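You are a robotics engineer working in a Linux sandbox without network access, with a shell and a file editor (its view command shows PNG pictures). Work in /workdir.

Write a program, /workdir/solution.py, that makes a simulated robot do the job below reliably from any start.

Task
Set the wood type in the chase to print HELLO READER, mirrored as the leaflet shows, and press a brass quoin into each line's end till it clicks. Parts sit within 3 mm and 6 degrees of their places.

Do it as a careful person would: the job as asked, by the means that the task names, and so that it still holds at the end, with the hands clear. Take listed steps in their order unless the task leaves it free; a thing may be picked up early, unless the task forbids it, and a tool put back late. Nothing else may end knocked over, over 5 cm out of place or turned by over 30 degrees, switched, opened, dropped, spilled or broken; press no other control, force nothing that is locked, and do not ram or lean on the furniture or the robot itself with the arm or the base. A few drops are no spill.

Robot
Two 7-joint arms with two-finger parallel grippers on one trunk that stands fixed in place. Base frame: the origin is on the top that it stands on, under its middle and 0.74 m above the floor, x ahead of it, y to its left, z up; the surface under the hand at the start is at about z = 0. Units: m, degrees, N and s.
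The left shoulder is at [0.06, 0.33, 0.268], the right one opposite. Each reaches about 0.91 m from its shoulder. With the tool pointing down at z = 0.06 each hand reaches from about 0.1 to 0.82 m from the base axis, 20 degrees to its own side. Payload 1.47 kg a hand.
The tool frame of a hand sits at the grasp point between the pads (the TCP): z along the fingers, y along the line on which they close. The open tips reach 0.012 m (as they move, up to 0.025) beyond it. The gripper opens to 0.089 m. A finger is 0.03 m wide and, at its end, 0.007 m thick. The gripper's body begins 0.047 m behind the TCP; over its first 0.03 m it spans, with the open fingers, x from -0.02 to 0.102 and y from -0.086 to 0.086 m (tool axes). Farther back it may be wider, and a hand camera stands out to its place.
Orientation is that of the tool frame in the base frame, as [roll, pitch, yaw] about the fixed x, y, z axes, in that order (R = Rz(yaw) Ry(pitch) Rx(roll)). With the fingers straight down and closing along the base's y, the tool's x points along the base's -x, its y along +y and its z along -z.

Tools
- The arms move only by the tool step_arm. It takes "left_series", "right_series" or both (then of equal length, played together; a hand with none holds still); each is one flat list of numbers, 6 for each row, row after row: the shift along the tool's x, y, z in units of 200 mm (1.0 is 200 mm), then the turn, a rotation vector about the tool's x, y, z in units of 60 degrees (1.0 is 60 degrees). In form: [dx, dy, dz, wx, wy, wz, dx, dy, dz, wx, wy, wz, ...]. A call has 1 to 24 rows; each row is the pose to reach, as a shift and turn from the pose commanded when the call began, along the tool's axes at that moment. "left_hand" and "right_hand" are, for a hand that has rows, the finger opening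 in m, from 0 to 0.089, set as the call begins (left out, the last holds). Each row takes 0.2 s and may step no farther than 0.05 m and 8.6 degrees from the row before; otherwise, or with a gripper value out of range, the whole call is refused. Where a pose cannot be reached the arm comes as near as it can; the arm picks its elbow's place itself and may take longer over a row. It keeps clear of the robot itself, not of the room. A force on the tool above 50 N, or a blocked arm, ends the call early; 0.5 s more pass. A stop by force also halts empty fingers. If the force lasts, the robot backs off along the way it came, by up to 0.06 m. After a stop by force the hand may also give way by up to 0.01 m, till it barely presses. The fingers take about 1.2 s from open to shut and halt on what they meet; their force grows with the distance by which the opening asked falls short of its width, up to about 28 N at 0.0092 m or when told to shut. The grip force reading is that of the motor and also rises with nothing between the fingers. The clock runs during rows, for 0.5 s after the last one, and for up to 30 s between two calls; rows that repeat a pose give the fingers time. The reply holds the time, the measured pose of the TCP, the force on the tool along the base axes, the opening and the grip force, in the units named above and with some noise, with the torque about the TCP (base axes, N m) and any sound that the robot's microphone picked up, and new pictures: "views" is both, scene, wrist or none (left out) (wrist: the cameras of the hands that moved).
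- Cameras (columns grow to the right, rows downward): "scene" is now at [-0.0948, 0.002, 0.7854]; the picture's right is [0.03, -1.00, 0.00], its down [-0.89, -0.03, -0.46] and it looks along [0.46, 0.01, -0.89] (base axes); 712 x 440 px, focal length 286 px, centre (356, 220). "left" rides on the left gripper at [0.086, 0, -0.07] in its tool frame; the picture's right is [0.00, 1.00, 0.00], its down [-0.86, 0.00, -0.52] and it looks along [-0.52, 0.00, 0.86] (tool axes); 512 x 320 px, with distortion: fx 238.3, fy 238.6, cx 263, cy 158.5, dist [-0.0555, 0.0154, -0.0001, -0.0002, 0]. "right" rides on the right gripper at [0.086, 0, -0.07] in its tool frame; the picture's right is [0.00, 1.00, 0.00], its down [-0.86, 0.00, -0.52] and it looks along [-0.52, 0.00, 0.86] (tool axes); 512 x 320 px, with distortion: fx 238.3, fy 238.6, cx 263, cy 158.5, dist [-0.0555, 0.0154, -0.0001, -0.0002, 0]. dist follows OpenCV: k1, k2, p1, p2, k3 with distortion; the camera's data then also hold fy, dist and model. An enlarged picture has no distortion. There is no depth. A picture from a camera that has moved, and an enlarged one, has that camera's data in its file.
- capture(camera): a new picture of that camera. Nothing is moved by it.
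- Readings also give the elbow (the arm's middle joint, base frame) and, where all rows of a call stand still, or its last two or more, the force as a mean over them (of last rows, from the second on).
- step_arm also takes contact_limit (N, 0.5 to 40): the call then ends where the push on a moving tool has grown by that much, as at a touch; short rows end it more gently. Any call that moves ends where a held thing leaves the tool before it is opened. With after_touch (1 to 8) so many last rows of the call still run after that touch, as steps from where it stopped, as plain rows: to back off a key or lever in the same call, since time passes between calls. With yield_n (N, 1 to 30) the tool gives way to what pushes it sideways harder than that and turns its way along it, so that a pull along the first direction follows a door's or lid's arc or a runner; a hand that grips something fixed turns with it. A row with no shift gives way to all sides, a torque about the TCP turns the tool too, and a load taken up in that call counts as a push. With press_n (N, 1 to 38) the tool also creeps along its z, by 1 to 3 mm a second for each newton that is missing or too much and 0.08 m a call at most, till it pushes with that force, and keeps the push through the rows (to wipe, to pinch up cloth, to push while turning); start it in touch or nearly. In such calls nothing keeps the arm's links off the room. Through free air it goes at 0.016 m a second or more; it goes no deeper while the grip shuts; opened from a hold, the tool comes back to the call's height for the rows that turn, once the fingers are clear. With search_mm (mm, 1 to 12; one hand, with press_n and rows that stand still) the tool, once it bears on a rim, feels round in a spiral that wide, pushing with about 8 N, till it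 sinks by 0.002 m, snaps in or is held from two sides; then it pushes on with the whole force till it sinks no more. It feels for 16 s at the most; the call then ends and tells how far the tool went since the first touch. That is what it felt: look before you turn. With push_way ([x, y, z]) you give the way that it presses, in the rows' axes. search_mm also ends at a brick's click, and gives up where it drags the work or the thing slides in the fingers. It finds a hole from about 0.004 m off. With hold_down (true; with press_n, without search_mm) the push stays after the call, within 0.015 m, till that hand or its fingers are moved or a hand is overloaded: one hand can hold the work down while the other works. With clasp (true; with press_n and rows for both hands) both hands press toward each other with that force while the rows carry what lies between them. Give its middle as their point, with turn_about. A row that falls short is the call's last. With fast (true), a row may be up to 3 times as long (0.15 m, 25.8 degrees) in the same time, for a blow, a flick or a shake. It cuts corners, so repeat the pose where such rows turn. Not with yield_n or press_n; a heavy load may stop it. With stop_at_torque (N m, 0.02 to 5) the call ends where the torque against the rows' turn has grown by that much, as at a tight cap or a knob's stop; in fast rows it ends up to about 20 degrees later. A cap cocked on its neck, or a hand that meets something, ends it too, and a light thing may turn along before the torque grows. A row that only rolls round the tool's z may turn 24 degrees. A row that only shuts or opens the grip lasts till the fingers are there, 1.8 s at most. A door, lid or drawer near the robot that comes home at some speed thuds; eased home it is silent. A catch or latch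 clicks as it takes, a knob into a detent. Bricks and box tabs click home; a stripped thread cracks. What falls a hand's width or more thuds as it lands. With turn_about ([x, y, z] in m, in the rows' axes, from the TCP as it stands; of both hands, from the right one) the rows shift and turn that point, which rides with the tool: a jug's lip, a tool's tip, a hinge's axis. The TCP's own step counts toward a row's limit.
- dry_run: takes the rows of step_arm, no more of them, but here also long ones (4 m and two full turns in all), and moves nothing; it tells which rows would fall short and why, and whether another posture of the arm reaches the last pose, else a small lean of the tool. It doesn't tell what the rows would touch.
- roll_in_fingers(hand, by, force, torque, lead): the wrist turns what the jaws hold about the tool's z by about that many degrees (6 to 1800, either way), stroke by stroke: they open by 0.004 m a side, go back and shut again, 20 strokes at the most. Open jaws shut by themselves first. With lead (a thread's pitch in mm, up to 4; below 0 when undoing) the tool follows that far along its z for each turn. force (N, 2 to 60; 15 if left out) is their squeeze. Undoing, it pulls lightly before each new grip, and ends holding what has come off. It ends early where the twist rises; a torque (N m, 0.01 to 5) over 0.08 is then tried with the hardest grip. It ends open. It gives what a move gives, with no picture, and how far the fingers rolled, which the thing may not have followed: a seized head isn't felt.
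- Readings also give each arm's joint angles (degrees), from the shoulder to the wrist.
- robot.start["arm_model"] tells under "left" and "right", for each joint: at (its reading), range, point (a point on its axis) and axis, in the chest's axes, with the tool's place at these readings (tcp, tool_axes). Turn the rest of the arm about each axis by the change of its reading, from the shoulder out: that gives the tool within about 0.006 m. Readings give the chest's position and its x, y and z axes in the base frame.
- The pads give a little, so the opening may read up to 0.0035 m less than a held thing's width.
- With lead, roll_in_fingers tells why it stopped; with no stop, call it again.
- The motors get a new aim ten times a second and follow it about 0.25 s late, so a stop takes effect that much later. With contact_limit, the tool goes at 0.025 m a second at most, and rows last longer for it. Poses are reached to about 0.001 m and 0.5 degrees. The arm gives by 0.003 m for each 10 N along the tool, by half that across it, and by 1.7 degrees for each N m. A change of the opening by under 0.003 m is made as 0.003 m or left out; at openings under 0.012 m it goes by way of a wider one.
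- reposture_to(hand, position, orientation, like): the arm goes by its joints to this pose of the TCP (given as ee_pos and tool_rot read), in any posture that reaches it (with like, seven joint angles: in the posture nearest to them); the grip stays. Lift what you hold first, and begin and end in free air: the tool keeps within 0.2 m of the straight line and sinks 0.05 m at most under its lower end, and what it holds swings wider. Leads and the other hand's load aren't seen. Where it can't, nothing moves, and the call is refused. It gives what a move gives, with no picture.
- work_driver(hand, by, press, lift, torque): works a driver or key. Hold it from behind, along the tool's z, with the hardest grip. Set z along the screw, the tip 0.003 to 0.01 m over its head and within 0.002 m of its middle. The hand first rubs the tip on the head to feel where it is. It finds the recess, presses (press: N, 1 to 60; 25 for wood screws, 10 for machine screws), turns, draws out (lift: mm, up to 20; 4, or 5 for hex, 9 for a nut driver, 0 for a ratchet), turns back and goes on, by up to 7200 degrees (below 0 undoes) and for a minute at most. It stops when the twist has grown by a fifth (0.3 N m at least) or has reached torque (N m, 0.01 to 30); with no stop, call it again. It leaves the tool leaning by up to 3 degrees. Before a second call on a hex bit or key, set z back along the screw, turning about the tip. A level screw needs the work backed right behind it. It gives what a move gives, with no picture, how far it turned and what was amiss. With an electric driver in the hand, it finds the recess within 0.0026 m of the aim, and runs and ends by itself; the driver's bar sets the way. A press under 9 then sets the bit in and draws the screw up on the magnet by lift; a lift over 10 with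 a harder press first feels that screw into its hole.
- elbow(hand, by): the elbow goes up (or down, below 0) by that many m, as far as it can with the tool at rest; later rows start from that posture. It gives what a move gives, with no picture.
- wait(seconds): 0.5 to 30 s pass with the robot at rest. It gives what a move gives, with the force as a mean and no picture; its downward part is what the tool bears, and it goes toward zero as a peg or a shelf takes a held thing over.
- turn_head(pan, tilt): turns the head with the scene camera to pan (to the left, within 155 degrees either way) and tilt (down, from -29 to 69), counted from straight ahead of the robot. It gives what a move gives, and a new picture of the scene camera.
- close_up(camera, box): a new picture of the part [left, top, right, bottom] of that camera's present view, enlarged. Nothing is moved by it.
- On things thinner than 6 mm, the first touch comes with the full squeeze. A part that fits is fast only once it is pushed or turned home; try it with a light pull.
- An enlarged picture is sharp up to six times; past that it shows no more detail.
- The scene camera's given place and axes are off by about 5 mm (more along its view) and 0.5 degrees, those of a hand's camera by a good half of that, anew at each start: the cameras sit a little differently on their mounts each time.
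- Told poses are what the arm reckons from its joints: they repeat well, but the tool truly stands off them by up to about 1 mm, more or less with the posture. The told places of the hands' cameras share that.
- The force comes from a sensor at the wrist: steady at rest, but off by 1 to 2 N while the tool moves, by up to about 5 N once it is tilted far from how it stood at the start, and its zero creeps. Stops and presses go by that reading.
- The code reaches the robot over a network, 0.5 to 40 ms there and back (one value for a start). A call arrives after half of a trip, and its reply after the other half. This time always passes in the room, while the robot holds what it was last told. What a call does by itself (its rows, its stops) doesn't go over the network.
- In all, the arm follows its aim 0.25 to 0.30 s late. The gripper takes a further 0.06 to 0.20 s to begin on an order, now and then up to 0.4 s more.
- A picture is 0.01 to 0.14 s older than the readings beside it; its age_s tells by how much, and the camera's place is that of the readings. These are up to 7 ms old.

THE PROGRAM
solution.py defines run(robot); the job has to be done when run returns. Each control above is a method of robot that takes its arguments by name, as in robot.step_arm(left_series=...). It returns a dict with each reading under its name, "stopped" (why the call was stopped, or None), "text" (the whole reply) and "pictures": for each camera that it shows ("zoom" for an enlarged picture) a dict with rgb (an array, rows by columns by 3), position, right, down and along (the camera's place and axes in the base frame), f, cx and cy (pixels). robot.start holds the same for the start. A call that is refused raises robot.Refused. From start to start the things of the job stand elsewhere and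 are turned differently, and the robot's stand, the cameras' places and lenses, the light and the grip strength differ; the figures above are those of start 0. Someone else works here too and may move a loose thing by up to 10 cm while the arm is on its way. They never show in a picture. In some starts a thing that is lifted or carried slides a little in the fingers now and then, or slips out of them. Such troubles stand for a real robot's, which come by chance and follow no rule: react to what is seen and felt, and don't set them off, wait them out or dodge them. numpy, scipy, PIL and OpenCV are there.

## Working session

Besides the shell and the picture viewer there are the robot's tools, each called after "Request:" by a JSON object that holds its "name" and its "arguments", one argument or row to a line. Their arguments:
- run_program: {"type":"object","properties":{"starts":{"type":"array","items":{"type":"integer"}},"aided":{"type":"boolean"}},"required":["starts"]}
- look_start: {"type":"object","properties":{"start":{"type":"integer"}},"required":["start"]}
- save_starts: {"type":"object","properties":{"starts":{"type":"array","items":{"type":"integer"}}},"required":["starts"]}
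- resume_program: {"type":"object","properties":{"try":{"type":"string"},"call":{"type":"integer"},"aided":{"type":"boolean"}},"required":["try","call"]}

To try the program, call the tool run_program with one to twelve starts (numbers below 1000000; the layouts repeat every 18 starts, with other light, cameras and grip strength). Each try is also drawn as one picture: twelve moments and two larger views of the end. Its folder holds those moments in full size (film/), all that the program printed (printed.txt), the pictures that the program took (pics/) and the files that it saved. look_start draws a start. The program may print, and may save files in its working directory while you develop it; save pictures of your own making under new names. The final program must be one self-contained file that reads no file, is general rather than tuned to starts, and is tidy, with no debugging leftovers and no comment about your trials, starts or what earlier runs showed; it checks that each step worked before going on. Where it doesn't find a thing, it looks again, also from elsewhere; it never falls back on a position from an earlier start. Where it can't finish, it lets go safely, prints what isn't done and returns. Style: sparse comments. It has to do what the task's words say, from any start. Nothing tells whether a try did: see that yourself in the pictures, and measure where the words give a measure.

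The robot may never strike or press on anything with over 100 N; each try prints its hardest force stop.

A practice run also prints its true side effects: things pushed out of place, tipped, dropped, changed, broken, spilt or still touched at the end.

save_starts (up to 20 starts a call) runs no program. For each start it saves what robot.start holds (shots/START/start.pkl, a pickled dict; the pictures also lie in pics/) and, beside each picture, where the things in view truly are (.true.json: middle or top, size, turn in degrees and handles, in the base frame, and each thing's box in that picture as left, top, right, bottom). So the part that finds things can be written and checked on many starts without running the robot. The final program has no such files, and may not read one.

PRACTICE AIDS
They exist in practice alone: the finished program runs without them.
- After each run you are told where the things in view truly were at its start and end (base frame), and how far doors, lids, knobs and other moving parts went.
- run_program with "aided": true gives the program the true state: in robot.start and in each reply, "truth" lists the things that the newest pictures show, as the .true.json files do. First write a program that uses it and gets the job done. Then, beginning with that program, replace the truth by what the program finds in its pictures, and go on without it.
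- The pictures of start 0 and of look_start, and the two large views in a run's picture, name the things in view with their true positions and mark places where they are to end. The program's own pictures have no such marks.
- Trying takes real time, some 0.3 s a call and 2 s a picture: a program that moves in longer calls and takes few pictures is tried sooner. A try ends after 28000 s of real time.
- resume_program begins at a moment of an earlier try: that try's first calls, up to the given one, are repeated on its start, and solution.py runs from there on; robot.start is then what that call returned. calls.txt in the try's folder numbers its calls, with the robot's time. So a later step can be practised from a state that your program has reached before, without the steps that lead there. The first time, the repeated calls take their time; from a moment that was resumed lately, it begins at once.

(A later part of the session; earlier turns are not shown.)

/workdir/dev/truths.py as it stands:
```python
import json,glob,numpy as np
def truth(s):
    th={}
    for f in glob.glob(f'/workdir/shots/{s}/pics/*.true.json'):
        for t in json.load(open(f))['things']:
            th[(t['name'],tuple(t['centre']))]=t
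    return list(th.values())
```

```bash
cd /workdir; head -c 29000 src/e_task.py
```

```text
# ---------------------------------------------------------------- knowing the table

class Place:
    """Where a part belongs, in the chase's frame; part is the one that has been set there."""

    def __init__(self, kind, row, along):
        self.kind, self.row, self.part = kind, row, None
        quoin = kind == QUOIN
        self.T = SHAPES[kind].resting(np.eye(3), [along, SLOTS[row, :, 1].mean()], BED + quoin * 0.5 * MM)
        self.entry = shifted(self.T, [0 if quoin else -3 * MM, 0, 0])

    def __str__(self):
        return f"the {self.kind} of {LINES[self.row]}"


def places():
    """The leaflet's order: each line from right to left, then its quoin."""
    for row, (line, ((left, _), (right, _))) in enumerate(zip(LINES, SLOTS)):
        for letter in line:
            yield Place(letter, row, right - WIDTH[letter] / 2)
            right -= WIDTH[letter]
        yield Place(QUOIN, row, (left + right) / 2)


class Bench:
    """What is known of the table, and the ways to look at it and to move over it."""

    def __init__(self, robot):
        self.body = Body(robot)
        CLOCK[1] = self.body  #D
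        self.eyes = Eyes(self.body)
        self.places = list(places())
        self.parts = []
        self.scenery = [TABLE, *MAST]
        self.resting = {hand: self.body.joints(hand) for hand in HANDS}
        self.active = None
        self.chase = self.leaflet = self.area = self.spots = None

    def set_parts(self):
        return [place.part for place in self.places if place.part]

    def missing(self):
        return Counter(place.kind for place in self.places if not place.part) - Counter(part.kind for part in self.parts)

    def obstacles(self, hand, without=None):
        arms = self.body.arms
        return [*self.scenery, *(arm.column for arm in arms.values()), *arms[other(hand)].boxes(self.resting[other(hand)]),
                *(part_box(part) for part in self.parts + self.set_parts() if part is not without)]

    def routes(self, hand, goal, shape, then=(), without=None, start=None):
        q, T = start or (self.body.joints(hand), self.body.tool(hand))
        return routes(self.body.arms[hand], q, T, goal, shape, self.obstacles(hand, without), then)

    def travel(self, hand, goal, shape, then=(), without=None, opening=None):
        """Goes to the goal by a clear path; gives False, without moving, where there is none."""
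        for path, _ in itertools.islice(self.routes(hand, goal, shape, then, without), 3):
            if self.body.reaches(hand, path + list(then)):
                told = self.body.arms[hand].follow(self.body.joints(hand), path)[0]  #D
                stopped = self.body.follow(hand, path + [goal], opening)
                log("  travel", hand[0], len(path), np.degrees(self.body.joints(hand)).round(), np.degrees(told - self.body.joints(hand)).round(), stopped or "")  #D
                if stopped:
                    raise Trouble("stopped on the way: " + stopped)
                return True
        return False

    def park(self, hand):
        for _ in range(2):
            parked = self.travel(hand, PARKED[hand], hand_balls(round(self.body.opening(hand), 3)))
            self.body.raise_elbow(hand)
            self.resting[hand] = self.body.joints(hand)
            if parked:
                return
        raise Trouble("no way to park")

    def use(self, hand):
        """Parks whichever other hand is at work."""
        if self.active not in (hand, None):
            self.park(self.active)
        self.active = hand

    def hands_for(self, point):
        return sorted(HANDS, key=lambda hand: self.effort(hand, point))

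    def effort(self, hand, point):
        return (hand != self.active) + 10 * max(apart(point, self.body.arms[hand].shoulder) - 0.55, 0)

    def clear_view(self):
        for hand in HANDS:
            tool = self.body.tool(hand)
            self.body.go(hand, shifted(tool, UP * max(0.42 - tool[2, 3], 0)), step=0.03)
            self.resting[hand] = self.body.joints(hand)
        waiting = list(HANDS)
        for hand in HANDS * 2:
            if hand in waiting:
                with contextlib.suppress(Trouble):
                    self.park(hand)
                    waiting.remove(hand)
        if waiting:
            raise Trouble("no way to park")

    def find_chase(self):
        """Gives the wide views in which it was found."""
        for pan in (None, 0, -35, 35):
            if pan is not None:
                self.eyes.turn_head(pan, 60)
            views = {camera: self.eyes.wide(camera) for camera in CAMERAS}
            for camera, view in views.items():
                fits = [fit_outline(view, CHASE_OUTLINE, T, ON_TABLE, (8, 5, 3)) for T in chase_guesses(view)]
                T = max(fits, key=lambda fit: fit[1])[0]
                closer = self.eyes.look(camera, apply(T, rectangle(CHASE * 1.3, RIM)))
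                T, share = max((fit_outline(closer, CHASE_OUTLINE, T @ half, ON_TABLE, (6, 4, 2.5))
                                for half in (np.eye(4), HALF_TURN)), key=lambda fit: fit[1])
                log("chase", camera, [round(f[1], 2) for f in fits], T, share)  #D
                if share > 0.5:
                    self.chase = T
                    return views
        raise Trouble("the chase is not in sight")

    def find_scenery(self, views):
        self.leaflet, share = find_leaflet(views.values(), self.chase)
        log("leaflet", inv(self.chase) @ self.leaflet, share)  #D
        behind = apply(inv(self.chase) @ self.leaflet, [0, LEAFLET_DEPTH + 0.02, 0])[1]
        self.scenery += [box(self.chase, (*CHASE[0], -1), (*CHASE[1], RIM - 2.5 * MM)),
                         box(self.chase, (-0.116, -0.012, -1), (0.116, 0.012, 0.012)),
                         box(self.leaflet @ PAGE, (*SHEET[0], -0.12), (*SHEET[2], 0), 8 * MM),
                         box(self.chase, (-2, behind, -1), (2, 2, 2))]
        grid = np.stack(np.meshgrid(np.arange(-0.48, 0.49, 0.03), np.arange(-0.33, 0.3, 0.03), [0.02]), -1).reshape(-1, 3)
        self.area = apply(self.chase, grid)
        self.area = self.area[(clearance(self.scenery[-2:], self.area[:, None], 0.0) > 0) & (self.area[:, 0] > -0.05)]
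        for camera, view in views.items():
            for T, size in find_clutter(view, [apply(self.leaflet, LEAFLET)]):
                if apply(inv(self.chase), T[:3, 3])[1] < behind:
                    log("clutter", camera, T, size * 1000)  #D
                    self.scenery.append(box(T, size * [-1, -1, -1], size, 5 * MM))

    def calibration_poses(self, hand):
        side = np.sign(self.body.arms[hand].shoulder[1])
        return [self.eyes.viewpoint(hand, apply(self.chase, UP * RIM), heading(self.chase[:3, 1]) + side * angle, *rest)
                for angle, *rest in ((90, 0, 0.19), (0, 25, 0.3), (-90, 0, 0.19), (-170, 15, 0.22), (45, 0, 0.22), (-45, 0, 0.22))]

    def calibrate(self, hand):
        """Finds how the hand's camera truly sits, and where the chase truly lies, from views of several sides."""
        self.use(hand)
        sightings = []
        for goal in self.calibration_poses(hand):
            if not self.travel(hand, goal, hand_balls(OPEN), opening=OPEN):
                continue
            view = self.eyes.look(hand, apply(self.chase, rectangle(CHASE * 1.1, RIM)))
            T, share = fit_chase(view, self.chase, view.cover(self.body.fingers(hand), 2 * MM))
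            log("calibration view", hand, goal, T, share)  #D
            if share > 0.5:
                sightings.append((view, T))
            for three in itertools.combinations(sightings, 3):
                mount, chase, rms = solve_mount(three, self.chase, MOUNT, ON_TABLE)
                log("mount", hand, chase, mount[:3, 3] * 1000, rotvec(mount[:3, :3]) * 1000, rms)  #D
                if rms < 0.7:
                    self.eyes.mounts[hand], self.chase = mount, chase
                    return

    def read(self, camera, view, middle, half):
        """The loose parts that the view shows within so far of the middle."""
        solids = [apply(self.leaflet, LEAFLET), *(part.corners for part in self.set_parts())]
        hidden = view.cover(solids + (self.body.fingers(camera) if camera in HANDS else []))
        found = read_letters(view, pose(at=[*middle[:2], 11.5 * MM]) @ FACE, half, hidden)
        plates = [apply(self.chase, rectangle(span, BED)) for span in PLATES]
        hidden |= view.cover([part.corners for part in found], MM) | view.cover(plates, 4 * MM)
        return found + read_quoins(view, hidden)

    def notice(self, found):
        """Takes sightings into the list of parts, unless a finer or better one tells the same."""
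        for part in found:
            known = [old for old in self.parts if apart(old.at, part.at) < 18 * MM]
            if not any(old.grain < 0.6 * part.grain and old.kind == part.kind and apart(old.at, part.at) < 8 * MM
                       or part.grain > 0.6 * MM and old.grain < np.inf and old.score > part.score for old in known):
                self.parts = [old for old in self.parts if old not in known] + [part]

    def scan(self, camera, points):
        for view in self.eyes.tiles(camera, points):
            shown = points[view.inside(view.project(points), -20)]
            if len(shown):
                middle = (shown.min(0) + shown.max(0)) / 2
                found = self.read(camera, view, middle, np.ptp(shown, axis=0).max() / 2 + 0.02)
                log("scan", camera, " ".join("%s%.2f(%.0f,%.0f)" % (p.kind[0], p.score, *p.at[:2] * 1000) for p in found))  #D
                self.notice([part for part in found if apart(part.at, self.area).min() < 0.03])

    def survey(self):
        self.use(None)
        for camera in CAMERAS:
            self.scan(camera, self.area)

    def look_round(self, point):
        """Scans the table round the point from a hand brought near it."""
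        for hand in self.hands_for(point):
            now = yaw_of(self.body.tool(hand))
            for yaw, lean in itertools.product((now, heading(point), now + 90, now - 90, now + 180), (15, 0)):
                goal = self.eyes.viewpoint(hand, np.r_[point[:2], 0.02], yaw, lean, 0.34)
                if next(self.routes(hand, goal, hand_balls(OPEN)), None):
                    self.use(hand)
                    if self.travel(hand, goal, hand_balls(OPEN), opening=OPEN):
                        return self.scan(hand, self.area[apart(self.area, point) < 0.15])

    def search(self, point=None):
        """Looks for what is missing: round the point, then with all cameras, then in each nook of the table."""
        if point is not None and self.missing():
            self.look_round(point)
        if self.missing():
            self.survey()
        unseen = self.area
        while self.missing() and len(unseen) > 0.15 * len(self.area):
            log("missing", self.missing())  #D
            point = unseen[np.argmin(apart(unseen, (0.1, self.chase[1, 3] / 2)))]
            self.look_round(point)
            unseen = unseen[apart(unseen, point) > 0.17]

    def settle_in(self):
        self.clear_view()
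        self.find_scenery(self.find_chase())
        for hand in HANDS:
            self.calibrate(hand)
        self.use(None)
        view = self.eyes.look("scene", apply(self.chase, rectangle(CHASE * 1.3, RIM)))
        T, share = fit_chase(view, self.chase, None)
        if share > 0.5:
            self.eyes.mounts["scene"] = solve_mount([(view, T)], self.chase, 2 * MOUNT, np.zeros(6))[0]
        log("scene mount", T, share, self.eyes.mounts["scene"][:3, 3] * 1000, rotvec(self.eyes.mounts["scene"][:3, :3]) * 1000)  #D
        self.search()
        marks = [part.at for part in self.parts] + [arm.shoulder for arm in self.body.arms.values()]
        hull = cv2.convexHull(np.vstack([marks, apply(self.leaflet, LEAFLET[:2])])[:, :2].astype(np.float32))
        self.spots = np.array([at for at in self.area[:, :2] if cv2.pointPolygonTest(hull, at, True) > 0.01])
        log("parts", " ".join("%s%.2f(%.0f,%.0f)" % (p.kind[0], p.score, *p.at[:2] * 1000) for p in self.parts), len(self.spots))  #D


# ---------------------------------------------------------------- the job

class Job(Bench):
    def __init__(self, robot):
        super().__init__(robot)
        self.held = None
        self.failures = []

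    # ---- choosing a move

    def reach(self, move):
        """The posture and pose in which the hand has lifted the part, if it can get there."""
        hand, pick = move.hand, move.pick
        if sum(who == hand and np.all(np.less(gap(T, pick), (0.012, 8))) for who, T in self.failures) > 1:
            return None
        boxes, shape = self.obstacles(hand, move.part), hand_balls(move.opening)
        descent = glide(pick @ HOVER, pick, 0.015)
        if room_for(boxes, descent, shape).min() < 0:
            return None
        lifted = move.lifted(boxes)
        route = next(self.routes(hand, pick @ HOVER, shape, [*descent, lifted], move.part), None)
        return route and (route[1], lifted)

    def plan_setting(self, place, parts):
        options = []
        for part, hand in itertools.product(parts, HANDS):
            tool = self.body.tool(hand)
            for half, (cost, hold), spare in itertools.product((np.eye(4), HALF_TURN)[:1 + part.symmetric],
                                                               setting_holds(part), (12, 6)):
                move = Move(hand, part, half @ hold, round(LENGTH + spare * MM, 3), facing=half)
                distance, angle = gap(tool, move.pick @ HOVER)
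                cost = 0.8 * cost + (spare < 12) + self.effort(hand, part.at) + min(distance, 0.3) + angle / 400
                options.append((cost, len(options), move))
        hopeless = set()
        for _, _, move in sorted(options):
            way = (move.hand, move.part, round(yaw_of(move.pick)) % 360, move.facing[0, 0] > 0)
            boxes = self.obstacles(move.hand, move.part)
            if way in hopeless or room_for(boxes, [move.pick], hand_balls(move.opening))[0] < 0:
                continue
            start, put = self.reach(move), move.over(self.chase @ place.entry)
            if start and next(self.routes(move.hand, shifted(put, UP * 0.03), move.load, [put], move.part, start), None):
                return move
            hopeless.add(way)
        return None

    def plan_staging(self, parts):
        for part in parts:
            boxes = self.obstacles(self.active or HANDS[0], part)
            for _, hold, opening, rolled in staging_holds(part, boxes)[:30]:
                for hand in self.hands_for(part.at):
                    move = Move(hand, part, hold, opening, rolled=rolled)
                    start = self.reach(move)
                    if start and next(self.puts(move, start), None) is not None:
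                        return move
        return None

    def puts(self, move, start=None):
        """Tool poses that set the part down on an open spot, the handiest first."""
        hand, part = move.hand, move.part
        boxes = self.obstacles(hand, part)
        here = (start[1] if start else self.body.tool(hand)) @ inv(move.hold)
        reach = apart(self.spots, self.body.arms[hand].shoulder)
        spots = self.spots[(reach > 0.3) & (reach < 0.62)]
        if not len(spots):
            return
        spots = spots[room_for(boxes, [pose(at=[*at, 0]) for at in spots], ELBOW_ROOM) > 0]
        options = [(apart(at, here[:3, 3]) + 2 * apart(at, self.chase[:3, 3]) + abs(spin) / 900, spin, *at)
                   for at in spots for spin in range(-180, 180, 30)]
        after = Part(part.kind, part.shape.resting(levelled(move.rolled), (0, 0)))
        onward = next(setting_holds(after))[1] if after.upright else staging_holds(after, [TABLE])[0][1]
        tried = [(0, part.at)] * np.allclose(move.rolled, part.T[:3, :3])
        for _, spin, *at in sorted(options):
            if len(tried) == 14:
                return
            put = part.shape.resting(about("z", spin) @ move.rolled, at) @ move.hold
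            again = pose(about("z", spin), [*at, 0]) @ after.T @ onward
            if any(spin == angle and apart(at, spot) < 0.15 for angle, spot in tried) \
                    or room_for(boxes, [put, backed_off(put), again, again @ HOVER], hand_balls(move.opening)).min() < 0:
                continue
            tried.append((spin, at))
            if next(self.routes(hand, shifted(put, UP * 0.035), move.load, [put, backed_off(put)], part, start), None):
                yield put

    def plan(self, place):
        parts = sorted((part for part in self.parts if part.kind == place.kind), key=lambda part: (not part.upright, -part.score))
        move = self.plan_setting(place, [part for part in parts if part.upright]) or self.plan_staging(parts)
        if move is None:
            raise Trouble("none can be reached" if parts else "none is in sight")
        return move

    # ---- handling

    def approach(self, move):
        """Goes over the part and looks at it; gives whether the move still suits what is seen."""
        hand, part, planned = move.hand, move.part, move.pick
        self.use(hand)
        if not self.travel(hand, planned @ HOVER, hand_balls(move.opening), [planned], part, move.opening):
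            self.failures += [(hand, planned)] * 2
            return False
        view = self.eyes.look(hand, part.at + corners((-0.045, -0.045, 0), (0.045, 0.045, 0)))
        found = self.read(hand, view, part.at, 0.07)
        log("hover", " ".join("%s%.3f(%.1f,%.1f,%.1f)" % (p.kind[0], p.score, *p.at * 1000) for p in found))  #D
        seen = min((new for new in found if new.kind == part.kind and apart(new.at, part.at) < 0.025),
                   key=lambda new: apart(new.at, part.at), default=None)
        self.parts.remove(part)
        self.notice(found)
        if seen is None:
            self.search(part.at)
            return False
        if (part.symmetric or part.kind == "H" and part.grain < 0.6 * MM) and gap(seen.T @ HALF_TURN, part.T)[1] < 30:
            seen.T = seen.T @ HALF_TURN
        distance, angle = gap(seen.T, part.T)
        move.part = seen
        boxes = self.obstacles(hand, seen)
        log("  off", distance * 1000, angle, room_for(boxes, [move.pick], hand_balls(move.opening))[0] * 1000)  #D
        return distance < 0.012 and angle < 8 and room_for(boxes, [move.pick], hand_balls(move.opening))[0] > -0.5 * MM

    def pick(self, move):
        body, hand = self.body, move.hand
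        self.failures.append((hand, move.pick))
        if body.go(hand, move.pick @ HOVER, move.pick, step=0.012, contact_limit=5):
            raise Trouble("the fingers met something")
        body.grip(hand, max(move.width - 10 * MM, 0))
        log("grip", body.opening(hand) * 1000, body.state[hand + "_gripper_force"], body.force(hand))  #D
        if not body.holds(hand, move.width):
            raise Trouble("the grip missed")
        self.failures.pop()
        self.parts.remove(move.part)
        self.held = move
        stopped = body.go(hand, move.lifted(self.obstacles(hand)), step=0.012)
        self.check_grip(move, stopped)

    def check_grip(self, move, stopped=None):
        if not self.body.holds(move.hand, move.width):
            raise Trouble("it slipped out")
        if stopped:
            raise Trouble(stopped)

    def release(self, move, opening):
        self.body.grip(move.hand, opening)
        self.held = None
        tool = self.body.tool(move.hand)
        self.body.go(move.hand, tool @ pose(at=UP * -0.02), backed_off(tool), step=0.012)

    def set_down(self, move):
        """Stands the held part on an open spot."""
        body, hand = self.body, move.hand
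        for put in itertools.islice(self.puts(move), 4):
            if self.travel(hand, shifted(put, UP * 0.035), move.load, [put]):
                self.check_grip(move)
                body.go(hand, shifted(put, UP * -6 * MM), step=0.006, contact_limit=3)
                T = body.tool(hand) @ inv(move.hold)
                log("set down", T, (body.tool(hand)[2, 3] - put[2, 3]) * 1000, body.force(hand))  #D
                self.parts.append(Part(move.part.kind, move.part.shape.resting(levelled(T[:3, :3]), T[:3, 3])))
                return self.release(move, move.opening)
        raise Trouble("no room to set it down")

    def sight(self, move, place):
        """The chase's pose as the hand's camera shows it beside the held part."""
        hand, shape = move.hand, move.part.shape
        held = self.body.tool(hand) @ inv(move.hold)
        slot = apply(self.chase @ place.T, corners((-0.035, -0.04, 0), (0.035, 0.04, 0)))
        view = self.eyes.look(hand, np.vstack([apply(held, shape.corners), slot]))
        seen, share = fit_outline(view, shape.outline, held, freedom((4, 1.5, 0), (0, 6, 0)), (4, 2.5, 1.5, 1))
        slid = (inv(held) @ seen)[:3, 3]
        log("held", slid * 1000, gap(held, seen)[1], share)  #D
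        if share < 0.3 or abs(slid[0]) > 3 * MM or gap(held, seen)[1] > 6:
            raise Trouble("it slid in the fingers")
        solids = [apply(seen, shape.corners), *self.body.fingers(hand), *(part.corners for part in self.parts + self.set_parts())]
        chase, share = fit_outline(view, CHASE_OUTLINE, self.chase, freedom((1, 3, 0.5), (0.1, 0.1, 0.5)), (3, 2, 1.2, 0.8),
                                   view.cover(solids, 1.5 * MM))
        across = (inv(self.chase @ place.entry) @ chase @ place.entry)[1, 3] - slid[1] * move.facing[0, 0]
        log("slot", (inv(self.chase @ place.entry) @ chase @ place.entry)[:3, 3] * 1000, share, across * 1000)  #D
        return self.chase @ pose(at=[0, across if share > 0.3 else 0, 0])

    def insert(self, move, place):
        """Lowers the part into its slot, feeling for the way where it lands on an edge."""
        body, hand = self.body, move.hand
        put = move.over(self.chase @ place.entry)
        if not self.travel(hand, shifted(put, UP * 0.03), move.load, [put]):
            raise Trouble("no way to the chase")
        self.check_grip(move)
        chase = self.sight(move, place)
        along, across, height = iter((-1.5, 1.5, -3, 3)), iter((1.3, -1.3, 2.6, -2.6, 0)), 0.03
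        offset = np.zeros(3)
        while np.isfinite(offset).all():
            put = move.over(chase @ shifted(place.entry, offset * MM))
            if height < 0.03:
                body.go(hand, shifted(body.tool(hand), UP * 3 * MM))
            body.go(hand, shifted(put, UP * height), shifted(put, UP * -3 * MM), step=0.005, contact_limit=4)
            self.check_grip(move)
            height = body.tool(hand)[2, 3] - put[2, 3] + 3 * MM
            log("insert", offset, height * 1000 - 3, body.force(hand), bool(body.state["stopped"]))  #D
            if height < 6.5 * MM:
                return chase @ pose(at=offset * [0, MM, 0])
            if 11 * MM < height < 15.5 * MM:
                offset[:2] = offset[0] - (place.kind != QUOIN), next(across, np.inf)
            else:
                offset[0] = next(along, np.inf)
        raise Trouble("it does not go in")

    def close_up(self, move, place, chase):
        """Slides the letter along the slot till it meets its neighbour."""
        body, hand = self.body, move.hand
        tool = body.tool(hand)
        goal = move.over(chase @ shifted(place.T, [0.6 * MM, 0, 0]))
        goal[2, 3] = tool[2, 3] + 0.8 * MM
        body.go(hand, shifted(tool, UP * 0.8 * MM), goal, step=0.002, contact_limit=10)
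        log("slide", (inv(chase @ place.T) @ body.tool(hand) @ inv(move.hold))[:3, 3] * 1000, body.force(hand), bool(body.state["stopped"]))  #D

    def press_home(self, move):
        for force in (12, 22, 30, 37):
            self.body.step(move.hand, [[0.0] * 6] * 6, press_n=force)
            log("press", force, self.body.tool(move.hand)[2, 3] * 1000, self.body.force(move.hand), self.body.state["text"][-300:], [k for k in self.body.state if not k.startswith(HANDS)])  #D
            if "click" in self.body.state["text"]:
                break
        self.body.go(move.hand, shifted(self.body.tool(move.hand), UP * force * 0.3 * MM))

    def check_place(self, hand, place):
        T = self.chase @ place.T
        view = self.eyes.look(hand, apply(T, corners((-0.04, -0.03, 0.01), (0.04, 0.03, 0.01))))
        if place.kind == QUOIN:
            seen = Part(QUOIN, *fit_outline(view, SHAPES[QUOIN].outline, T, freedom((3, 1, 0), (0, 0, 3)), (3, 2, 1.2, 0.8)))
        else:
            seen = fit_face(view, place.kind, T, freedom((5, 2, 0), (0, 0, 5)), 1.0)
            seen = fit_face(view, place.kind, seen.T, freedom((5, 2, 0), (0, 0, 5)), 0.45)
        log("placed", str(place), inv(T) @ seen.T, seen.score)  #D
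        place.part = seen

    def advance(self, place):
        """One move toward filling the place."""
        move = self.plan(place)
        log("MOVE", str(place), move.hand, "staging" if move.rolled is not None else "direct", move.pick, "lean %.0f" % np.degrees(np.arcsin(move.pick[2, 0])), move.opening, (inv(move.part.T) @ move.pick)[:3, 3] * 1000)  #D
        if not self.approach(move):
            return
        self.pick(move)
        if move.rolled is not None:
            return self.set_down(move)
        chase = self.insert(move, place)
        if place.kind == QUOIN:
            self.press_home(move)
        else:
            self.close_up(move, place, chase)
        self.release(move, LENGTH + 8 * MM)
        self.check_place(move.hand, place)

    def let_go(self):
        """Leaves the hand at work empty and off the table; gives the point where it was."""
        hand, move = self.active, self.held
        if hand is None:
            return None
        tool = self.body.tool(hand)
        if move and self.body.holds(hand, move.width):
            self.body.go(hand, raised(tool, move.load, 0.035), step=0.012)
            move.rolled = move.part.T[:3, :3] if move.rolled is None else move.rolled
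            self.set_down(move)
            return None
        self.held = None
        self.body.grip(hand, max(self.body.opening(hand), 0.038))
        if tool[2, 3] < 0.07:
            self.body.go(hand, backed_off(tool), step=0.012)
        return tool[:3, 3]

    def fill(self, place):
        for _ in range(10):
            try:
                self.advance(place)
            except Trouble as trouble:
                print(f"{place}: {trouble}")
                log("TROUBLE", str(trouble))  #D
                self.search(self.let_go())
            if place.part:
                return
        raise Trouble(f"{place} could not be set")

    def do(self):
        self.settle_in()
        for place in self.places:
            self.fill(place)


def run(robot):
    job = Job(robot)
    try:
        job.do()
    except Trouble as trouble:
        print("Stopped:", trouble)
    finally:  #D
        pickle.dump(LOG, open("log.pkl", "wb"))  #D
    with contextlib.suppress(Trouble):
        job.let_go()
        job.use(None)
    left = [str(place) for place in job.places if not place.part]
    print("Not done: " + ", ".join(left) if left else "Both lines are set and locked.")
    log("END")  #D
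```

```bash
cd /workdir; tail -c +29001 src/e_task.py
```

```text
(no output)
```

```bash
cd /workdir; cat dev/lib.py; cat dev/mock.py dev/plan_test.py; ls runs/013_start0; cut -c1-200 runs/013_start0/trace.txt | grep -v "travel\|scan\|calibration view" | head -150
```

```text
import glob,pickle,time,sys,json
for f in sorted(glob.glob('/workdir/src/[a-y]_*.py')): exec(compile(open(f).read(),f,'exec'))
sys.path.insert(0,'/workdir/dev')
from truths import truth
np.set_printoptions(precision=2,suppress=True,linewidth=200)
I4=np.eye(4)
def mount_of(d): return pose(turn(np.array(d[3:])/1000),np.array(d[:3])/1000)
M0=dict(left=mount_of([1.36,1.57,0.22,-5.47,-3.41,2.01]),right=mount_of([1.03,-1.31,-2.41,-2.67,-2.26,-6.46]))
def draw(im,view,outline,T,col=(255,0,0)):
    k=outline.facing(apply(inv(T),view.eye))
    for p in view.project(apply(T,outline.points[k])):
        if view.inside(p): im[int(round(p[1])),int(round(p[0]))]=col
def label(im,view,P,txt,col=(0,255,0)):
    p=view.project(P); cv2.putText(im,txt,(int(p[0])+8,int(p[1])-8),0,0.4,col,1,cv2.LINE_AA)
def tile(ims,cols,out='/tmp/m.png',scale=1):
    h=max(i.shape[0] for i in ims); w=max(i.shape[1] for i in ims)
    M=np.zeros((h*((len(ims)+cols-1)//cols),w*cols,3),np.uint8)
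    for k,i in enumerate(ims): M[k//cols*h:k//cols*h+i.shape[0],k%cols*w:k%cols*w+i.shape[1]]=i
    if scale!=1: M=cv2.resize(M,None,fx=scale,fy=scale,interpolation=cv2.INTER_AREA)
    cv2.imwrite(out,M[...,::-1])
def load_pic(path):
    j=json.load(open(path.replace('.png','.json'))); j['rgb']=cv2.imread(path)[...,::-1].copy(); return j
def load_log(run):
    L=pickle.load(open(glob.glob(f'/workdir/runs/{run}*/log.pkl')[0],'rb'))
    return L
def view_of(l,mount=None):
    pic=dict(l['view'],rgb=cv2.imdecode(l['view']['rgb'],1)); return View(pic,l['mount'] if mount is None else mount,l['tint'])
def fingers_of(l,o):
    y=o/2/MM; pieces=(((-15,y,-14),(15,y+7,24.5)),((-8,y,-25),(8,y+14,17)),((-9,y,-60),(9,y+30,-20)))
    return [apply(l['tool'],corners(*p)*[1,s,1]*MM) for p in pieces for s in (-1,1)]
from lib import *
import os
os.makedirs('/tmp/mock',exist_ok=True); os.chdir('/tmp/mock')
class Refused(Exception): pass
class Robot:
    Refused=Refused
    def __init__(s,start):
        s.start=pickle.load(open(f'/workdir/shots/{start}/start.pkl','rb')); s.st=dict(s.start)
        s.K={h:Kinematics(s.start,h) for h in HANDS}; s.q={h:np.radians(s.start[h+'_joint angles']) for h in HANDS}
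        s.T={h:s.K[h].forward(s.q[h])[0] for h in HANDS}; s.calls=0; s.width=None
    def state(s,stopped=None):
        for h in HANDS:
            s.st[h+'_ee_pos']=s.T[h][:3,3].tolist(); s.st[h+'_tool_rot']=Rotation.from_matrix(s.T[h][:3,:3]).as_euler('xyz',degrees=True).tolist(); s.st[h+'_joint angles']=np.degrees(s.q[h]).tolist()
        s.st.update(stopped=stopped,text='click'); s.calls+=1
        return dict(s.st)
    def step_arm(s,**o):
        for h in HANDS:
            if h+'_series' in o:
                rows=np.array(o[h+'_series']).reshape(-1,6); assert len(rows)<=24
                path=[s.T[h]@pose(turn(np.radians(r[3:]*60)),r[:3]*0.2) for r in rows]
                for A,B in zip([s.T[h]]+path,path):
                    d,a=gap(A,B); assert d<=0.05 and a<=8.6,(d,a)
                f=s.K[h].follow(s.q[h],path)
                if f is None:
                    import traceback; n=max(k for k in range(len(path)) if k==0 or s.K[h].follow(s.q[h],path[:k])); print('   mock: unreachable',[x.name for x in traceback.extract_stack()][-6:-1],n,len(path),np.degrees(s.K[h].follow(s.q[h],path[:n])[0]).round(),path[n][:3,3]); return s.state('blocked')
                s.q[h]=f[0]; s.T[h]=path[-1]; s.st['time_s']+=0.5+0.2*len(rows)
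                if h+'_hand' in o:
                    want=o[h+'_hand']; shut=s.width is not None and want<s.width-0.005
                    s.st[h+'_opening']=s.width if shut else want; s.st[h+'_gripper_force']=25 if shut else 0
        return s.state()
    def dry_run(s,**o): return dict(text='ok')
    def elbow(s,hand,by):
        K=s.K[hand]; q=s.q[hand]
        for _ in range(200):
            T,p,a=K.forward(q); J=np.vstack([np.cross(a,T[:3,3]-p).T,a.T]); n=np.linalg.svd(J)[2][-1]
            z=[K.forward(q+n*d)[1][3,2] for d in (-0.02,0,0.02)]
            if np.argmax(z)==1: break
            f=K.follow(q+n*0.02*(np.argmax(z)-1),[s.T[hand]])
            if f is None: break
            q=f[0]
        s.q[hand]=q; return s.state()
from mock import *
import sys
def true_parts(s):
    out=[]
    for t in truth(s):
        n=t['name'].split()
        if 'block' in n: out.append(Part(n[1].upper(),SHAPES[n[1].upper()].resting(about('z',t['yaw']),t['centre']),1,0.0003))
        if 'quoin' in n:
            foot=about('z',t['yaw'])[:,0]; out.append(Part(QUOIN,SHAPES[QUOIN].resting(np.array([UP,np.cross(-foot,UP),-foot]).T,t['centre']),1,0.0003))
    return out
class Mock(Job):
    def find_chase(s):
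        views={'scene':View(s.body.robot.start['pictures']['scene'],I4)}; v=views['scene']
        s.chase,q=max([fit_outline(v,CHASE_OUTLINE,T,ON_TABLE,(8,5,3)) for T in chase_guesses(v)],key=lambda f:f[1]); return views
    def calibrate(s,hand):
        s.use(hand); middle=apply(s.chase,UP*RIM); n=[]
        for goal in s.calibration_poses(hand):
            if len(n)<3 and s.travel(hand,goal,hand_balls(OPEN),opening=OPEN): n.append(round(yaw_of(goal)))
        s.note.append('%s%s'%(hand[0],n))
    def settle_in(s):
        s.eyes.look=lambda *a: View(s.body.robot.start['pictures']['scene'],I4); Job.settle_in(s)
    def search(s,point=None):
        if not s.parts: s.parts=s.truth
    def approach(s,move):
        s.use(move.hand); s.body.robot.width=move.width
        if not s.travel(move.hand,move.pick@HOVER,hand_balls(move.opening),[move.pick],move.part,move.opening): s.failures+=[(move.hand,move.pick)]*2; s.note.append('NOWAY'); return False
        s.note.append('%s%s%s'%(move.part.kind[0],move.hand[0],'' if move.rolled is None else '*%.0f'%np.degrees(np.arcsin(move.pick[2,0])))+('' if move.opening-move.width>0.01 else 'n'))
        return True
    def sight(s,move,place): return s.chase
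    def check_place(s,hand,place): place.part=Part(place.kind,s.chase@place.T)
    def fill(s,place):
        if not any(p.kind==place.kind for p in s.parts): place.part=Part(place.kind,s.chase@place.T); s.note.append('-'); return
        for _ in range(4):
            t=time.time(); s.advance(place)
            if time.time()-t>5: s.note.append('(%.0fs)'%(time.time()-t))
            if place.part: return
        raise Trouble('loop')
if __name__=='__main__':
  for s in map(int,sys.argv[1:]) if len(sys.argv)>1 else range(18):
    r=Robot(s); j=Mock(r); j.truth=true_parts(s); j.note=[]; t=time.time()
    try: j.do(); j.use(None)
    except Trouble as e: j.note.append('TROUBLE %s'%e)
    print(s,' '.join(j.note),'| %.0fs calls %d sim %.0f'%(time.time()-t,r.calls,r.st['time_s']),flush=True)
calls.txt
film
film.png
log.pkl
pics
printed.txt
solution.py
trace.txt
[20 p4 t17] chase scene [0.8, 0.22, 0.32, 0.21] (313.2 13.8 0.0 y-89.4) 0.708
[29 p4 t17] leaflet (36.0 175.0 0.0 y-2.0) 1.0223128
[29 p4 t17] clutter scene (413.0 -460.5 0.0 y90.0) [ 67.5  39.  190. ]
[29 p4 t17] clutter scene (317.9 -634.4 0.0 y4.1) [ 30.9  59.  190. ]
[29 p4 t17] clutter scene (279.5 -429.0 0.0 y90.0) [90.  49.5 28. ]
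[29 p4 t17] clutter scene (320.0 -717.0 0.0 y90.0) [27. 36. 28.]
[29 p4 t17] clutter left (290.0 -412.5 0.0 y90.0) [79.5 48.  28. ]
[29 p4 t17] clutter right (407.0 -457.5 0.0 y90.0) [ 64.5  30.  190. ]
[29 p4 t17] clutter right (293.0 -630.0 0.0 y90.0) [ 54.  30. 190.]
[29 p4 t17] clutter right (410.2 -415.9 0.0 y83.3) [25.5 34.4 28. ]
[29 p4 t17] clutter right (281.0 -429.0 0.0 y0.0) [48. 90. 28.]
[29 p4 t17] clutter right (293.0 -708.0 0.0 y90.0) [27. 33. 28.]
[47 p7 t40] mount left (318.8 20.2 0.0 y-89.8) [1.3 3.7 0.7] [ 2.7 -2.7  2.7] 0.160
[63 p10 t57] mount right (319.5 20.2 0.0 y-89.9) [ 0.2  1.  -1.8] [ 5.3  3.3 -5.9] 0.142
[68 p11 t62] scene mount (315.9 14.1 -5.7 y-89.6) 0.828 [-2.1  1.6 -3.7] [ 8.4 -4.4  7. ]
[82 p23 t62] parts q0.88(433,68) E0.98(355,-244) q0.84(304,-144) P0.99(390,245) L0.98(301,385) H0.98(409,181) O0.98(165,282) E0.99(371,-145) F0.98(256,-265) R0.98(358,-302) L0.99(209,-120) A0.99(183,-
[82 p23 t62] MOVE the H of HELLO left direct (413.3 183.9 36.5 y37.7) lean 0 0.042 [-4.9 -0.  25. ]
[86 p24 t70] hover H0.975(406.7,180.5,11.5) P0.977(386.6,244.4,11.5)
[86 p24 t70]   off 2.711 0.365 12.000
[90 p24 t74] grip 30.000 24.200 [ 0.4 -0.2  0.8]
[96 p25 t78] held [0.2 0.6 0. ] 0.153 0.681
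[96 p25 t78] slot [-0.5 -0.8 -0.5] 0.933 -1.483
[99 p25 t81] insert [0. 0. 0.] 0.000 [0.1 0.2 1.2] True
[100 p25 t82] slide [-0.3 -0.3  0.7] [0.4 1.5 0.6] False
[103 p26 t85] placed the H of HELLO (-0.2 -1.2 0.0 y-0.1) 0.981
[103 p26 t85] MOVE the E of HELLO left direct (440.9 6.2 36.5 y41.9) lean 0 0.042 [-7.5  0.  25. ]
[105 p27 t87] hover E0.967(444.7,12.4,11.5) q0.787(431.9,67.8,8.0)
[105 p27 t87]   off 2.155 0.319 6.742
[109 p27 t92] grip 30.000 24.200 [ 0.6 -0.2  0.6]
[119 p28 t98] held [1.2 0.8 0. ] 1.434 0.689
[119 p28 t98] slot [-0.  -0.5 -0.3] 0.900 -1.245
[123 p28 t100] insert [0. 0. 0.] 0.600 [0.1 0.3 1.3] True
[124 p28 t101] slide [-2.4  0.4  0.8] [-0.1  5.9  1.3] False
[128 p29 t104] placed the E of HELLO (-1.0 -0.4 0.0 y0.6) 0.941
[128 p29 t104] MOVE the L of HELLO left direct (216.8 -123.4 36.5 y-25.8) lean 0 0.042 [-8.3 -0.  25. ]
[130 p30 t108] hover L0.964(206.6,-119.9,11.5)
[130 p30 t108]   off 2.764 0.207 12.000
[134 p30 t112] grip 30.000 25.300 [0.1 0.2 0.7]
[142 p31 t118] held [0.9 0.5 0. ] 0.496 0.569
[142 p31 t118] slot [-0.  -1.  -0.3] 0.992 -1.467
[145 p31 t120] insert [0. 0. 0.] 0.100 [0.3 0.6 0.9] True
[147 p31 t121] slide [-1.5 -0.   1.1] [-0.2  4.4  1.9] False
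[151 p32 t124] placed the L of HELLO (-0.5 -1.1 0.0 y-0.1) 0.988
[151 p32 t124] MOVE the L of HELLO left direct (308.4 381.3 36.5 y155.7) lean 0 0.042 [-8.3  0.  25. ]
[154 p33 t127] hover L0.899(299.5,383.6,11.5)
[154 p33 t127]   off 1.783 0.760 12.000
[157 p33 t132] grip 30.000 25.700 [ 0.  -0.3  0.2]
[171 p34 t142] held [ 0.7  0.9 -0. ] 1.201 0.842
[171 p34 t142] slot [-1.1 -0.4 -0.1] 0.916 -1.267
[175 p34 t144] insert [0. 0. 0.] 9.200 [0.4 0.5 0.2] True
[179 p34 t146] insert [-1.   1.3  0. ] 9.800 [-0.2 -0.1  0.6] True
[182 p34 t148] insert [-2.  -1.3  0. ] 9.700 [-0.2  0.1  0.8] True
[184 p34 t150] insert [-3.   2.6  0. ] 9.700 [0.  0.  0.6] True
[186 p34 t152] insert [-4.  -2.6  0. ] 10.000 [ 0.  -0.2  1.2] True
[190 p34 t155] insert [-5.  0.  0.] -0.200 [-0.1 -0.2  0.7] True
[192 p34 t157] slide [-2.1 -0.   0.2] [-0.3  6.8  2.4] False
[196 p35 t160] placed the L of HELLO (-1.1 -1.1 0.0 y-0.2) 0.972
[196 p35 t160] MOVE the O of HELLO right staging (169.0 279.9 28.2 y-23.6) lean -10 0.036 [ 0.  -4.3 16.7]
[205 p36 t171] hover O0.927(162.3,282.0,11.5)
[205 p36 t171]   off 2.806 0.345 -1.078
[206 p36 t171] MOVE the O of HELLO right staging (169.9 278.8 28.2 y-23.3) lean -10 0.036 [ 0.  -8.3 16.7]
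[208 p37 t172] hover O0.938(162.2,282.4,11.5)
[208 p37 t172]   off 0.366 0.508 2.649
[211 p37 t177] grip 24.300 26.400 [0.4 0.1 0.1]
[221 p37 t183] set down (342.2 164.4 11.6 y66.6) 0.067 [ 0.1 -0.2  0.5]
[223 p37 t186] MOVE the O of HELLO right direct (339.9 159.1 36.5 y-113.4) lean -0 0.042 [-5.8 -0.  25. ]
[232 p38 t195] hover O0.935(342.9,164.9,11.5)
[232 p38 t195]   off 0.891 0.379 12.000
[236 p38 t200] grip 30.000 23.700 [ 0.3 -0.2 -0.2]
[246 p39 t207] held [0.4 1.3 0. ] 4.315 0.601
[247 p39 t207] slot [ 0.5 -0.2 -0.3] 0.903 -1.532
[250 p39 t210] insert [0. 0. 0.] 0.400 [0.  0.  0.4] True
[251 p39 t211] slide [ 0.5 -0.1  1. ] [ 0.1  0.8 -0.3] False
[254 p40 t214] placed the O of HELLO (0.7 -0.4 0.0 y0.3) 0.972
[255 p40 t214] MOVE the quoin of HELLO right staging (304.7 -131.8 29.7 y84.8) lean -20 0.042 [-21.7   0.   12.4]
[258 p41 t217] hover q0.897(302.3,-147.3,8.0)
[258 p41 t217]   off 3.357 0.137 3.345
[262 p41 t221] grip 30.000 26.200 [1.  0.4 0.5]
[268 p41 t225] TROUBLE stopped on the way: stopped in row 7 (right hand): the held thing left the tool; the commanded pose is now the measured one
[289 p54 t232] MOVE the quoin of HELLO left staging (230.5 -191.9 29.7 y-71.3) lean -20 0.042 [-21.7   0.   12.4]
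[294 p55 t242] hover q0.759(224.4,-179.8,8.0)
[294 p55 t242]   off 2.179 0.681 3.345
[298 p55 t246] grip 30.000 25.100 [ 0.4 -1.2  0. ]
[309 p55 t255] set down (254.7 -137.3 10.4 y-71.3) -0.410 [-3.   1.6  3. ]
[312 p55 t257] MOVE the quoin of HELLO left direct (251.5 -127.9 37.5 y-71.3) lean -0 0.042 [-10.    0.   27.5]
[316 p56 t260] hover q0.702(254.9,-137.0,10.0)
[316 p56 t260]   off 0.409 0.171 12.000
[321 p56 t265] grip 30.000 25.400 [-0.3  0.3  0.6]
[326 p57 t268] held [-0.1  0.6  0. ] 2.627 0.853
[326 p57 t268] slot [-1.7 -0.4 -0.4] 0.908 -0.990
[330 p57 t271] insert [0. 0. 0.] 1.100 [-0.5  2.   1.9] True
[333 p57 t273] press 12 46.700 [-1.9  4.5 10.5] ght_joint angles: [5.5, -31.6, 9.2, 80.6, 2.5, 119.0, 15.0]
right_elbow: [-0.0499, -0.332, 0.5451]
left joints allow a turn about the tool's z of: [120.0, -230.0]
chest position: [-0.0, 0.0001, 0.2682]
chest axes: [[1.0, 0.0, 0.0001], [0.0, 1.0, 0.0], [-0.0001, 0.0, 1.0]]
head pan, tilt: [1.8, 62.7] ['stopped', 'text', 'time_s', 'chest position', 'chest axes', 'head pan, tilt', 'pictures']
[337 p57 t274] press 22 45.400 [-5.   7.1 19.9] nt angles: [5.5, -31.6, 9.2, 80.6, 2.5, 119.0, 15.0]
right_elbow: [-0.0499, -0.332, 0.5451]
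left joints allow a turn about the tool's z of: [120.0, -230.0]
chest position: [-0.0, 0.0001, 0.2682]
chest axes: [[1.0, 0.0, 0.0002], [0.0, 1.0, 0.0001], [-0.0002, -0.0001, 1.0]]
head pan, tilt: [1.8, 62.7] ['stopped', 'text', 'time_s', 'chest position', 'chest axes', 'head pan, tilt', 'pictures']
[340 p57 t276] press 30 42.600 [-9.9  7.4 29.3] , -31.6, 9.2, 80.6, 2.5, 119.0, 15.0]
right_elbow: [-0.0499, -0.332, 0.5451]
left joints allow a turn about the tool's z of: [120.0, -270.0]
chest position: [-0.0001, 0.0001, 0.2682]
chest axes: [[1.0, 0.0, 0.0003], [0.0, 1.0, 0.0001], [-0.0003, -0.0001, 1.0]]
head pan, tilt: [1.8, 62.7]
heard: snap ['stopped', 'text', 'time_s', 'chest position', 'chest axes', 'head pan, tilt', 'heard', 'pictures']
[343 p57 t278] press 37 42.600 [-13.1   9.8  38. ] angles: [5.5, -31.6, 9.2, 80.6, 2.5, 119.0, 15.0]
right_elbow: [-0.0499, -0.332, 0.5451]
left joints allow a turn about the tool's z of: [120.0, -270.0]
chest position: [-0.0001, 0.0001, 0.2682]
chest axes: [[1.0, 0.0, 0.0004], [0.0, 1.0, 0.0001], [-0.0004, -0.0001, 1.0]]
head pan, tilt: [1.8, 62.7] ['stopped', 'text', 'time_s', 'chest position', 'chest axes', 'head pan, tilt', 'pictures']
[348 p58 t283] placed the quoin of HELLO (-1.2 -0.1 0.0 y-0.8) 0.297
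[349 p58 t283] MOVE the R of READER left staging (226.0 125.1 30.5 y-36.4) lean 0 0.036 [ 0. 12. 19.]
[352 p59 t286] hover R0.937(232.9,120.0,11.5) B0.939(252.7,185.3,11.5)
[352 p59 t286]   off 3.446 0.305 4.135
[356 p59 t290] grip 23.500 25.600 [-0.2  0.2  0.4]
[363 p59 t296] set down (342.0 163.9 11.2 y53.5) -0.300 [-0.1 -0.2  1. ]
[365 p59 t298] MOVE the R of READER left direct (338.3 158.9 36.5 y-126.5) lean 0 0.042 [-6.2  0.  25. ]
[369 p60 t302] hover R0.949(343.2,163.3,11.5)
[369 p60 t302]   off 1.357 0.017 12.000
[373 p60 t306] grip 30.000 26.400 [-0.1  0.   0.4]
[386 p61 t315] held [1.3 0.3 0. ] 0.738 0.672
[386 p61 t315] slot [ 0.5 -0.7 -0.4] 0.950 -1.021
[389 p61 t318] insert [0. 0. 0.] -0.100 [-0.5 -0.2  0.8] True
[391 p61 t319] slide [-1.5  0.4  0.4] [-0.1  3.2  0.9] False
[393 p62 t322] placed the R of READER (-0.3 -0.6 0.0 y0.1) 0.966
[393 p62 t322] MOVE the E of READER left direct (373.5 -138.1 36.5 y73.8) lean 0 0.042 [-7.4 -0.  25. ]
[395 p63 t323] hover E0.976(369.5,-144.9,11.5)
[395 p63 t323]   off 1.962 0.343 12.000
[399 p63 t328] grip 30.000 25.000 [-0.4  0.3  0.1]
[404 p64 t331] held [-1.5  1.2  0. ] 3.234 0.632
[404 p64 t331] slot [ 0.8 -0.9 -0.7] 0.933 -2.094
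[406 p64 t333] insert [0. 0. 0.] 3.700 [-0.5  0.3  0.6] True
[409 p64 t335] insert [-1.5  0.   0. ] 3.400 [-0.4 -0.4  0.8] True
[411 p64 t337] slide [-1.2  0.6  4.2] [2.5 1.6 0.5] False
[413 p65 t339] placed the E of READER (-0.7 -1.2 0.0 y0.2) 0.981
[413 p65 t339] MOVE the A of READER left direct (185.8 -38.6 36.5 y45.1) lean 0 0.042 [-4.4  0.  25. ]
[416 p66 t341] hover A0.977(180.2,-42.0,11.5)
[416 p66 t341]   off 2.536 0.053 12.000
[420 p66 t346] grip 30.000 25.100 [-0.2 -0.1  0.5]
[426 p67 t350] held [0.6 0.8 0. ] 0.006 0.671
[426 p67 t350] slot [ 0.2 -0.6 -0.5] 0.875 -1.404
[428 p67 t352] insert [0. 0. 0.] 0.500 [-0.3 -0.1  0.8] True
[430 p67 t354] slide [-0.9  0.   0.6] [-0.3  3.3  1.2] False
[433 p68 t356] placed the A of READER (-0.5 -0.9 0.0 y0.4) 0.981
```

```bash
cd /workdir; ls runs/013_start0/film runs/013_start0/pics | head -40; grep -n "press\|snap" runs/013_start0/trace.txt | cut -c1-700 | head -20
```

```text
runs/013_start0/film:
00_0s.png
01_36s.png
02_67s.png
03_90s.png
04_118s.png
05_150s.png
06_191s.png
07_245s.png
08_306s.png
09_381s.png
10_473s.png
11_566s.png

runs/013_start0/pics:
000_left.json
000_left.png
000_right.json
000_right.png
000_scene.json
000_scene.png
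011_zoom.json
011_zoom.png
012_zoom.json
012_zoom.png
013_zoom.json
013_zoom.png
014_zoom.json
014_zoom.png
018_zoom.json
018_zoom.png
022_zoom.json
022_zoom.png
025_zoom.json
025_zoom.png
031_zoom.json
031_zoom.png
035_zoom.json
035_zoom.png
038_zoom.json
155:[333 p57 t273] press 12 46.700 [-1.9  4.5 10.5] ght_joint angles: [5.5, -31.6, 9.2, 80.6, 2.5, 119.0, 15.0]
161:[337 p57 t274] press 22 45.400 [-5.   7.1 19.9] nt angles: [5.5, -31.6, 9.2, 80.6, 2.5, 119.0, 15.0]
167:[340 p57 t276] press 30 42.600 [-9.9  7.4 29.3] , -31.6, 9.2, 80.6, 2.5, 119.0, 15.0]
173:heard: snap ['stopped', 'text', 'time_s', 'chest position', 'chest axes', 'head pan, tilt', 'heard', 'pictures']
174:[343 p57 t278] press 37 42.600 [-13.1   9.8  38. ] angles: [5.5, -31.6, 9.2, 80.6, 2.5, 119.0, 15.0]
329:[664 p90 t551] press 12 46.500 [-0.7 -1.5 11. ] t_joint angles: [4.8, 39.1, 60.6, 120.2, -46.9, 49.1, 4.0]
335:[667 p90 t552] press 22 44.800 [-2.  -6.4 20.8] 5.1, 39.1, 60.2, 120.3, -47.2, 48.8, 4.2]
341:heard: snap ['stopped', 'text', 'time_s', 'chest position', 'chest axes', 'head pan, tilt', 'heard', 'pictures']
342:[671 p90 t554] press 30 43.000 [-2.6 -9.4 30. ] gles: [5.2, 39.4, 60.0, 120.3, -47.3, 48.5, 4.1]
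348:[674 p90 t556] press 37 43.000 [ -3.8 -13.   37.3] gles: [5.2, 39.4, 59.9, 120.2, -47.3, 48.5, 4.0]
```

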